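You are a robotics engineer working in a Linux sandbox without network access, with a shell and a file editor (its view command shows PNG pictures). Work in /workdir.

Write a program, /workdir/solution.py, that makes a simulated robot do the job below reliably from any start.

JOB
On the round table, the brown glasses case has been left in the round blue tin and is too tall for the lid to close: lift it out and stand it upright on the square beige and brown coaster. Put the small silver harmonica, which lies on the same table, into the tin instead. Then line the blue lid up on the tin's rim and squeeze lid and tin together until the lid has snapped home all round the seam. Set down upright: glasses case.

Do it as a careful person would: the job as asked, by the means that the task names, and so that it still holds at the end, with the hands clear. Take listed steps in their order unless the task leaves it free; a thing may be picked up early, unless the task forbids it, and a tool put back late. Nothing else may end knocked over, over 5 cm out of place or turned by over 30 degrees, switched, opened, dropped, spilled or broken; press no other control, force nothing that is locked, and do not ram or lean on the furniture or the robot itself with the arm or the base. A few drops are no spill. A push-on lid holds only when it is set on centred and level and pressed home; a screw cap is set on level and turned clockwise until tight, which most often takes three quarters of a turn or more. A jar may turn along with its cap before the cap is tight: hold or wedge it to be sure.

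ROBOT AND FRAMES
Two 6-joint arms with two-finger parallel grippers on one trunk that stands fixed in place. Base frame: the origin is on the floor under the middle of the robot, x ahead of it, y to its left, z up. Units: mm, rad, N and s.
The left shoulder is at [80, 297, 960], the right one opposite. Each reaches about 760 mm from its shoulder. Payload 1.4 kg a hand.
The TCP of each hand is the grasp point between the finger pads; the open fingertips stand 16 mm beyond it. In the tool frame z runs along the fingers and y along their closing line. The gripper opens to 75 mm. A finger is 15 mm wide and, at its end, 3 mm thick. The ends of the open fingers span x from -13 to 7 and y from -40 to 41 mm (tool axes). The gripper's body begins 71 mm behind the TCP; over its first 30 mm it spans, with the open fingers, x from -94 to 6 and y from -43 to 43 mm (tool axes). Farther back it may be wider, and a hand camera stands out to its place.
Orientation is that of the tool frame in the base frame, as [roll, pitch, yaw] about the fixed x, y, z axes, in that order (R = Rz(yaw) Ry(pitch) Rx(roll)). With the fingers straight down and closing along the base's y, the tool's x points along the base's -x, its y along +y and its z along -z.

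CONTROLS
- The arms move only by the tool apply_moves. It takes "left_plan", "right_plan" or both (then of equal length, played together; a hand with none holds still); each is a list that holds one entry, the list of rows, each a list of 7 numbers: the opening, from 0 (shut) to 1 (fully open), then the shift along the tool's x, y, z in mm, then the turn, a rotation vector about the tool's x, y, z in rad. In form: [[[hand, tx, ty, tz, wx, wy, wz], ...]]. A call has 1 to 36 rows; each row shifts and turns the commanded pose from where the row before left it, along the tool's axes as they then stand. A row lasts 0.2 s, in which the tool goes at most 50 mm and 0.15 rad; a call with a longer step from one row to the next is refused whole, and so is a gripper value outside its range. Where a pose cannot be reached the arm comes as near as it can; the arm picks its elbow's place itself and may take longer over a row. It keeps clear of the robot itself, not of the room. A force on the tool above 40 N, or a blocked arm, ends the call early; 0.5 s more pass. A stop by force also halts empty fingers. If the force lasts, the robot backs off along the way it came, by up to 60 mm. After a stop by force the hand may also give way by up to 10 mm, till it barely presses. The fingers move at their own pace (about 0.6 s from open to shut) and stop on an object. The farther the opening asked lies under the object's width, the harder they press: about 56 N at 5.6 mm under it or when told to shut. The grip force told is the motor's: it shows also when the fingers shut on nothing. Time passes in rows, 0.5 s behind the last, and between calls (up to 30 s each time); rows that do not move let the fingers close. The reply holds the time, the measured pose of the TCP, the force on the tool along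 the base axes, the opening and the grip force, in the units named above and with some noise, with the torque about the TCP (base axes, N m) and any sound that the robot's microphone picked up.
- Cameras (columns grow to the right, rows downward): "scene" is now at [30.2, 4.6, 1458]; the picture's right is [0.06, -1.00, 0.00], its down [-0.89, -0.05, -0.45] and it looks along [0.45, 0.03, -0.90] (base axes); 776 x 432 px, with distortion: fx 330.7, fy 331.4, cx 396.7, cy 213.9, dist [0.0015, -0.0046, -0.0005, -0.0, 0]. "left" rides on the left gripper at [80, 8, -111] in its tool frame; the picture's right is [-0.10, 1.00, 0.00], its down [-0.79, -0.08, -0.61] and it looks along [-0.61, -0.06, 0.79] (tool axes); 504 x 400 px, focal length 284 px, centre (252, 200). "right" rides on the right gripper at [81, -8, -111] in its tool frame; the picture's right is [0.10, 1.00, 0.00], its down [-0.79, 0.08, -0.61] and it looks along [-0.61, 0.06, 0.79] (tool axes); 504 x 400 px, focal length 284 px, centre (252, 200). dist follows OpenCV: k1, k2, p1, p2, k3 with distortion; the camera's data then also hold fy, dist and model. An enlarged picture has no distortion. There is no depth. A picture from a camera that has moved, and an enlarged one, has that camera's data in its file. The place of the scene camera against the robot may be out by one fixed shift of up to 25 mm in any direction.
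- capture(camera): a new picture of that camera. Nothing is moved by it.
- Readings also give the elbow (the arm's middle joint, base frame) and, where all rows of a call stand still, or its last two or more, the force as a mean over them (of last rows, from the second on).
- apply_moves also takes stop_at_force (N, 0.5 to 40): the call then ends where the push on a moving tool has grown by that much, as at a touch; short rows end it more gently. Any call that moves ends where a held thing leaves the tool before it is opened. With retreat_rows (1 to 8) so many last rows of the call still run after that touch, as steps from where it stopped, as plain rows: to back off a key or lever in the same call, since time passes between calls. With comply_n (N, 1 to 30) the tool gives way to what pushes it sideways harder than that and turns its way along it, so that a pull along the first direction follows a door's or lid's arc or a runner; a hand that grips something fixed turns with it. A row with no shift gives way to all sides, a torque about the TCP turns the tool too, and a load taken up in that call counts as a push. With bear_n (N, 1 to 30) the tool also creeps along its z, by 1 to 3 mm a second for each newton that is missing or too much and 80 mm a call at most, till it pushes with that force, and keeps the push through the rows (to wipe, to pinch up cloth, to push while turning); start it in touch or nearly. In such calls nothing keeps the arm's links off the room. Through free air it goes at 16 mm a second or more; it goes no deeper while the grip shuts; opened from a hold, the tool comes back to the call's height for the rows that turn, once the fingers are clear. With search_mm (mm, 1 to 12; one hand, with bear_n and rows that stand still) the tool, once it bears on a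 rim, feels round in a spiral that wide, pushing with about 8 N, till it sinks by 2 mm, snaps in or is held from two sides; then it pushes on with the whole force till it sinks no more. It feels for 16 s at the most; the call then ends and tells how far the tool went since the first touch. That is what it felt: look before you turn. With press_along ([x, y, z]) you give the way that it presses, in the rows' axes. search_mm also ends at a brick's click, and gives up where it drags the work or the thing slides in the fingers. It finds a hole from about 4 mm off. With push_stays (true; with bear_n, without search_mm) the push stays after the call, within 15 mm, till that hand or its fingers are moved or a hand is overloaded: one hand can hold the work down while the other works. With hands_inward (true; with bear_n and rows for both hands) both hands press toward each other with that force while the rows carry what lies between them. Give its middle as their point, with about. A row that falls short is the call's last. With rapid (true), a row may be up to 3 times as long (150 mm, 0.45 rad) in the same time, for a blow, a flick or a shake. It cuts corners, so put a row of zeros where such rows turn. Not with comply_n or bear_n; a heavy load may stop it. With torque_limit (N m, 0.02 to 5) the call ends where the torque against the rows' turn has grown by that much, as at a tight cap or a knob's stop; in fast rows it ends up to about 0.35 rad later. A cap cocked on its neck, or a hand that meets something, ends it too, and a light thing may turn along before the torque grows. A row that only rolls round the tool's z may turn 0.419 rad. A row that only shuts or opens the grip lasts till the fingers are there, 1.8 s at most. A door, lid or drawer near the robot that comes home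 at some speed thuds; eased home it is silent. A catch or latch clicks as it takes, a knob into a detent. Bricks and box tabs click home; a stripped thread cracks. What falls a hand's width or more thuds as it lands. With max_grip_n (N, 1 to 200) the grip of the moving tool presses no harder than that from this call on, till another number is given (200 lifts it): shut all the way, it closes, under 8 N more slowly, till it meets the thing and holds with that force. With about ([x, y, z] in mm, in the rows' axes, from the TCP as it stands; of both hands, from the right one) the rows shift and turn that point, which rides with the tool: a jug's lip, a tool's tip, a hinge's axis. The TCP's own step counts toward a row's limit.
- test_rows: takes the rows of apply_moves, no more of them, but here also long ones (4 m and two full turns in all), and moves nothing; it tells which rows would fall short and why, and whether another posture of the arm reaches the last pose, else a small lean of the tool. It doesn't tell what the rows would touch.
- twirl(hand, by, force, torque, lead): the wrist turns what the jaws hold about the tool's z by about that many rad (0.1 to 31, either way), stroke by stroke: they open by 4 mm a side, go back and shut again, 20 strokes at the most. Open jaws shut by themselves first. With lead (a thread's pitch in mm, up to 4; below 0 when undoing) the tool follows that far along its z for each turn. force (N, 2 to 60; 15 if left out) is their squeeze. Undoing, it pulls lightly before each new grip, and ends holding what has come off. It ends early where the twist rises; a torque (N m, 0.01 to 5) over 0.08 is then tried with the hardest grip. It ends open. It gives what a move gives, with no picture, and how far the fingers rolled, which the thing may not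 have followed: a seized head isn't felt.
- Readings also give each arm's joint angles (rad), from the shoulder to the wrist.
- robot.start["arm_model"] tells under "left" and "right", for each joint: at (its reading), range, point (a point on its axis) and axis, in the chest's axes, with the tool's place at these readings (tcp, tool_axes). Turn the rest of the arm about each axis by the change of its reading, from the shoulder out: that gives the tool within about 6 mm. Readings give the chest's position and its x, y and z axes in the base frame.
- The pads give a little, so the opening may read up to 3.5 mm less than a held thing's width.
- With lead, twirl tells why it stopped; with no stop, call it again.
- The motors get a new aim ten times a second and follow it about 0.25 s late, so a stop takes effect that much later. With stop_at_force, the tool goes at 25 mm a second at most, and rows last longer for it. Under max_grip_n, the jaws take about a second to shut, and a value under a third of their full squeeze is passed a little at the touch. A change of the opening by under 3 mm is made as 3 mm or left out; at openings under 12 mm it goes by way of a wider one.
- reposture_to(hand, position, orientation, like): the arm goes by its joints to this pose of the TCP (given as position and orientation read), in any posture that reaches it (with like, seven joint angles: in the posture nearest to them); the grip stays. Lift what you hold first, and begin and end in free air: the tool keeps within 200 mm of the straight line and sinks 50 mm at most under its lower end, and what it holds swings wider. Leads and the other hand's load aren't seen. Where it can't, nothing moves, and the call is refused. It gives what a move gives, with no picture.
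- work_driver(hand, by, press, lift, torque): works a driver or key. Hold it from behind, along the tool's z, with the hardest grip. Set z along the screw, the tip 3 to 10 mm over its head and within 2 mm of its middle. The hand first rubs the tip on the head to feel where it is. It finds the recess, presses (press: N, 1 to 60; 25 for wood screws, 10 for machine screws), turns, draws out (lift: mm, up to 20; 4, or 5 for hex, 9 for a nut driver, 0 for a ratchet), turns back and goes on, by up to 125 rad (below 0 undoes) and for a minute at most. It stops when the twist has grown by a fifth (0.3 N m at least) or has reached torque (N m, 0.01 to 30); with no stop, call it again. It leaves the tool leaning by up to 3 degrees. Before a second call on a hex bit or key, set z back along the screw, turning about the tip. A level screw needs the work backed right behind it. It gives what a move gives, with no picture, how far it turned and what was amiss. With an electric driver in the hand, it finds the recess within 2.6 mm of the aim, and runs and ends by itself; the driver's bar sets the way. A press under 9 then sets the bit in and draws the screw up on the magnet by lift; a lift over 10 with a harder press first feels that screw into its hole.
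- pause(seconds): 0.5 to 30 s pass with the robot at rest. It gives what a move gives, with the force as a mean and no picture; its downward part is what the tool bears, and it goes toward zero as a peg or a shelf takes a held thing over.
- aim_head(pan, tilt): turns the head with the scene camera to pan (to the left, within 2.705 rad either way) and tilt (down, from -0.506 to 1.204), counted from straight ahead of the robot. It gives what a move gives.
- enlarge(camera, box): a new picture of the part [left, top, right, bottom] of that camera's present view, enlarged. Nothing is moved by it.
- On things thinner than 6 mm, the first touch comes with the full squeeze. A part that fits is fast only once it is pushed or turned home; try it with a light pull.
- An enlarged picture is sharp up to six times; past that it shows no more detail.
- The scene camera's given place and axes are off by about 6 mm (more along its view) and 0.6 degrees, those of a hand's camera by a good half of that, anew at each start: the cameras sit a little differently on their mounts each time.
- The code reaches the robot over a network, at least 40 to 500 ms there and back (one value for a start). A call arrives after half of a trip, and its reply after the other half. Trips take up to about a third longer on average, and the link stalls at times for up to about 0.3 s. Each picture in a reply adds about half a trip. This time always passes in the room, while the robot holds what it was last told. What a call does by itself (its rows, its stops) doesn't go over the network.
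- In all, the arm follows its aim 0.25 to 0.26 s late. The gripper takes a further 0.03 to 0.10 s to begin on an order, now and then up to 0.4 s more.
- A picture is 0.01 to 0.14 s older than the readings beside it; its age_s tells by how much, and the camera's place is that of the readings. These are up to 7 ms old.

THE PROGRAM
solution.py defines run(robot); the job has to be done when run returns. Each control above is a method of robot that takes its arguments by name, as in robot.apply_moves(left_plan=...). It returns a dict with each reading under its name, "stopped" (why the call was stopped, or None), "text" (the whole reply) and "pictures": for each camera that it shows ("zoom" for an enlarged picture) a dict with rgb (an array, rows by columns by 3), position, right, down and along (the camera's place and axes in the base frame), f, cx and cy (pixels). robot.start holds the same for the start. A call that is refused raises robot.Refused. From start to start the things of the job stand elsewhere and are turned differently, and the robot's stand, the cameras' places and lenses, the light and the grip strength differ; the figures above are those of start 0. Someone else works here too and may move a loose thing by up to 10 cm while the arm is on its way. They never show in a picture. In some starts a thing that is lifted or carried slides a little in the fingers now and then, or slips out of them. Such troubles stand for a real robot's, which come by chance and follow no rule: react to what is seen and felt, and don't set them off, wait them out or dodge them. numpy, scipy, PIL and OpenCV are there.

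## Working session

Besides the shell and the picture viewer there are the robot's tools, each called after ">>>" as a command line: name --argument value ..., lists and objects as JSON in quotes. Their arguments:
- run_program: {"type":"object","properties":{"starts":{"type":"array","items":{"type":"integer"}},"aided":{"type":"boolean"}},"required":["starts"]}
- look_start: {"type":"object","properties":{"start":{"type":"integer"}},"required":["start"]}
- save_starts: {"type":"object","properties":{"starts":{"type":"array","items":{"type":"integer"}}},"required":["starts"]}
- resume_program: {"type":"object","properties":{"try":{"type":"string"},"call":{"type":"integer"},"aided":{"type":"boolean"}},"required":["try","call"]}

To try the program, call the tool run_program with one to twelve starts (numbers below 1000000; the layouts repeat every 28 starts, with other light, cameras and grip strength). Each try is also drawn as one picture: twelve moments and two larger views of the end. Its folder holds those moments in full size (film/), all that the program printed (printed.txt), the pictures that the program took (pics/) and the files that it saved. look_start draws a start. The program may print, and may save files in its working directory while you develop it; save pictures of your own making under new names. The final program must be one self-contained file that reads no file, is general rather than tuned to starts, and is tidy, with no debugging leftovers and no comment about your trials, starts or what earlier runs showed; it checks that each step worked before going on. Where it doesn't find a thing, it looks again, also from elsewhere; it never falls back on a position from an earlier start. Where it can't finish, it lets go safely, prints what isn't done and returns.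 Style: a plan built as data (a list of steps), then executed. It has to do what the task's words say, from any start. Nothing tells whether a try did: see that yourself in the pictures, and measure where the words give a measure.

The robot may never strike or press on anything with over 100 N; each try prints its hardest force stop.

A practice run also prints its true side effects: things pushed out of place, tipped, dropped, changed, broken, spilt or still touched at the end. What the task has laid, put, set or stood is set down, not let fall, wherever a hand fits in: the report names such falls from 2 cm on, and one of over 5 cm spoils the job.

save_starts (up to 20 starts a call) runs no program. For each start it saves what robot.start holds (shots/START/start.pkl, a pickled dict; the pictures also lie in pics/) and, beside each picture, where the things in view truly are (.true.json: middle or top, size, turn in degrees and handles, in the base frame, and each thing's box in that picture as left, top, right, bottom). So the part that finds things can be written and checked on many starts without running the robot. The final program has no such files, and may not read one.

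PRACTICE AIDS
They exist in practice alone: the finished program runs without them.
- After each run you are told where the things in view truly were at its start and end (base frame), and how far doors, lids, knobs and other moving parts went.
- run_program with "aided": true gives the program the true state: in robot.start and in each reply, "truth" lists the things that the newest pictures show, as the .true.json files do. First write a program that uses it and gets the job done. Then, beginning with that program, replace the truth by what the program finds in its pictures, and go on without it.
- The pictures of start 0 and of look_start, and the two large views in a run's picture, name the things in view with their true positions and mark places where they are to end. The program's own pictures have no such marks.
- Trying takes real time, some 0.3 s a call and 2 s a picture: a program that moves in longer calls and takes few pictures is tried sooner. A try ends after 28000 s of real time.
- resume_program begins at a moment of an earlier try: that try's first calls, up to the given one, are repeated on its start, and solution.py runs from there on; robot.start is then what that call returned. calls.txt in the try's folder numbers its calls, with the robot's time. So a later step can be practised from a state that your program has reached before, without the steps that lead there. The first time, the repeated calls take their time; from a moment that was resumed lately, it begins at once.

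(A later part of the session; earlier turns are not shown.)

View /workdir/pics/fin033.png

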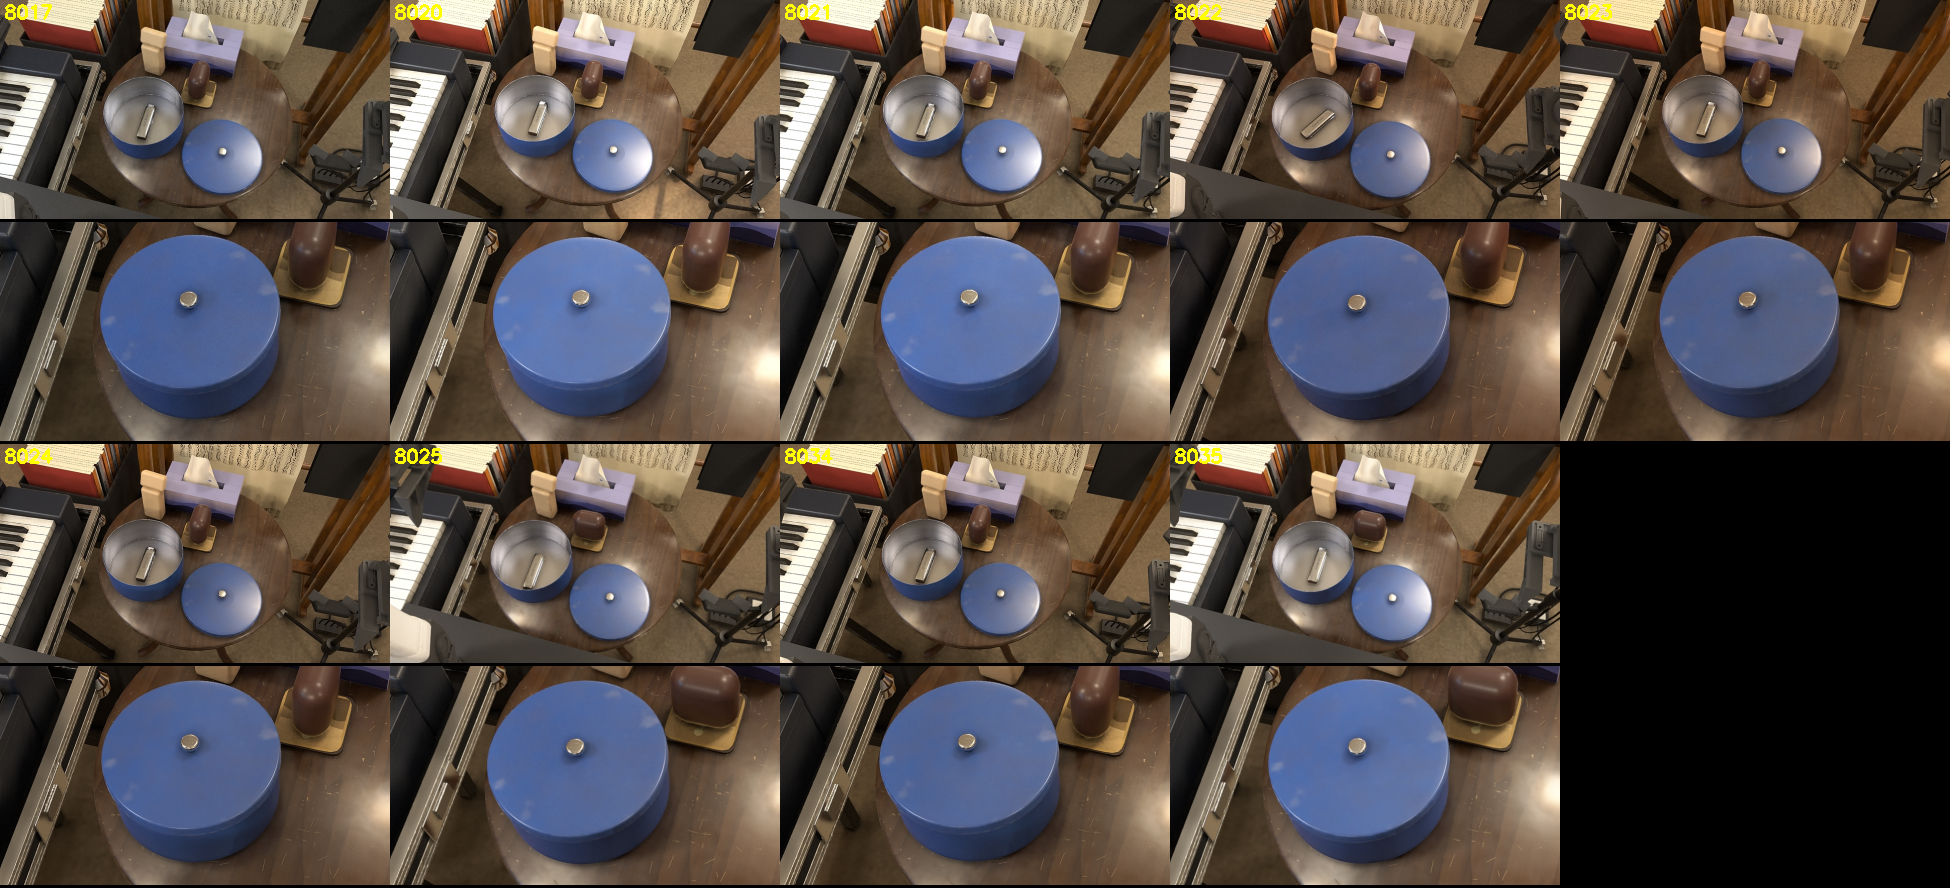

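View /workdir/pics/seq033.png

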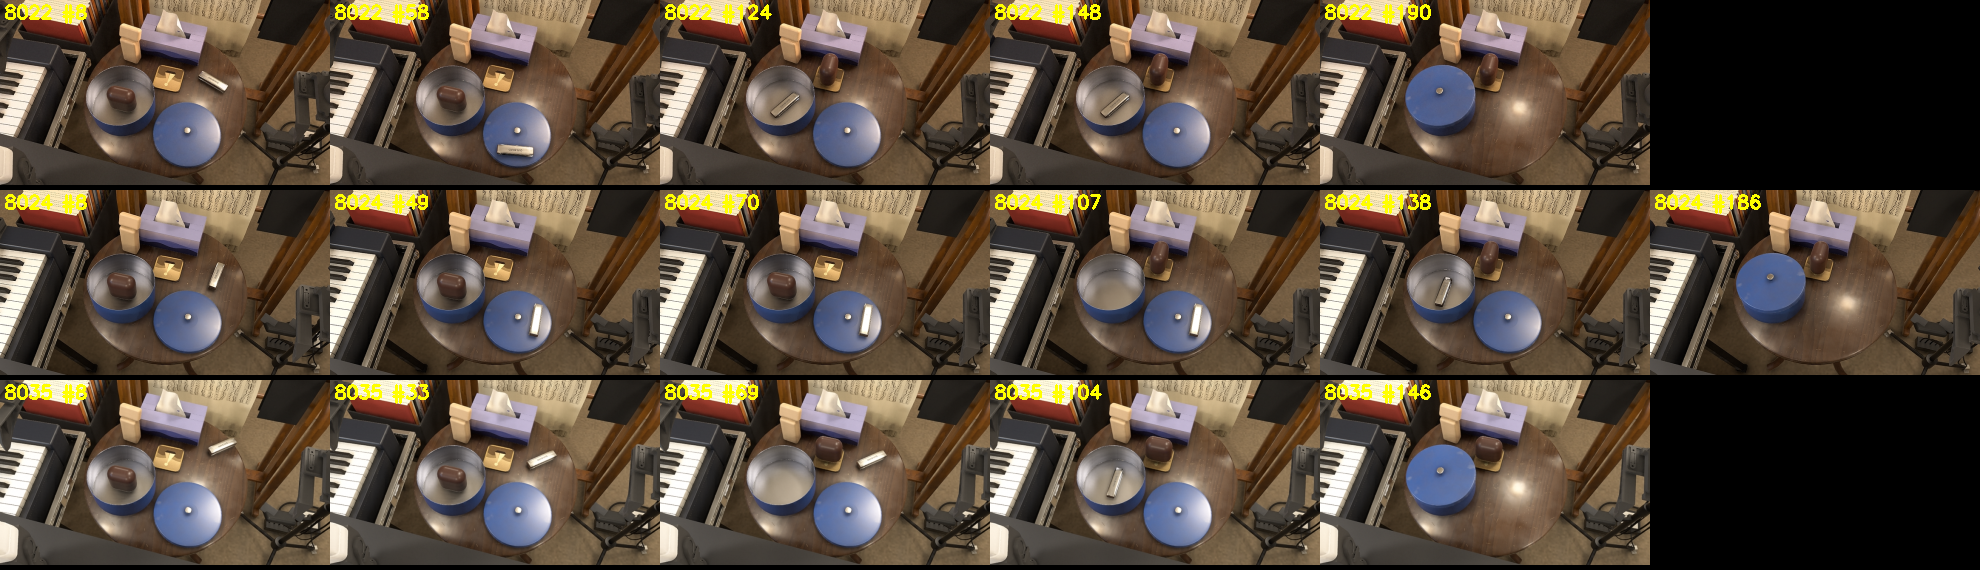

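```bash
cd /workdir; md5sum solution.py runs/033_start8035/solution.py; wc -l solution.py; grep -n "^import\|^from\|open(\|imwrite\|truth\|pickle" solution.py; grep -n -i "snap\|click" solution.py | cut -c1-170; sed -n '/^def run(/,$p' solution.py; grep -h "Trouble" runs/03[123]_start*/printed.txt | sort | uniq -c; grep -l "The job is done" runs/03[123]_start*/printed.txt | wc -l
```

```text
6e705a02c077eb538b47207f709536e8  solution.py
6e705a02c077eb538b47207f709536e8  runs/033_start8035/solution.py
1302 solution.py
7:import re
8:from collections import namedtuple
9:from contextlib import contextmanager
10:from itertools import product
12:import cv2
13:import numpy as np
14:from numpy.linalg import inv, norm
15:from scipy.linalg import block_diag
16:from scipy.spatial.transform import Rotation
478:        self.lid_has_snapped = False
808:            for sound in re.findall("snap|pop", str(self.reply.get("heard"))):
809:                self.table.lid_has_snapped = sound == "snap"
1140:        return self.table.near("lid", "tin", 8) and self.table.lid_has_snapped
1250:        """Seat the lid, then squeeze it onto the tin, which the table backs, harder and harder until it snaps."""
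1258:            if self.table.lid_has_snapped:
1275:        return self.table.lid_has_snapped or (norm(off[:2]) < 5 and off[2] < 7 and norm(off[3:5]) < 3 * DEG)
def run(robot):
    """Look at the table, do the first step that is not done, and look again, until none is left."""
    job, left_to_do = Job(robot), PLAN
    for rounds_left in range(ROUNDS, -1, -1):
        try:
            job.let_go()
            job.survey()
            left_to_do = [step for step in PLAN if not step.is_done(job)]
            if not left_to_do or not rounds_left:
                break
            print("Next:", left_to_do[0].title)
            left_to_do[0].action(job)
        except (Trouble, robot.Refused) as trouble:
            print("Trouble:", trouble)
    print("Not done: " + "; ".join(step.title for step in left_to_do) if left_to_do else "The job is done.")
      1 Trouble: the case slipped out of the fingers
      5 Trouble: the harmonica is not where it was
      4 Trouble: the lid slipped out of the fingers
28
```

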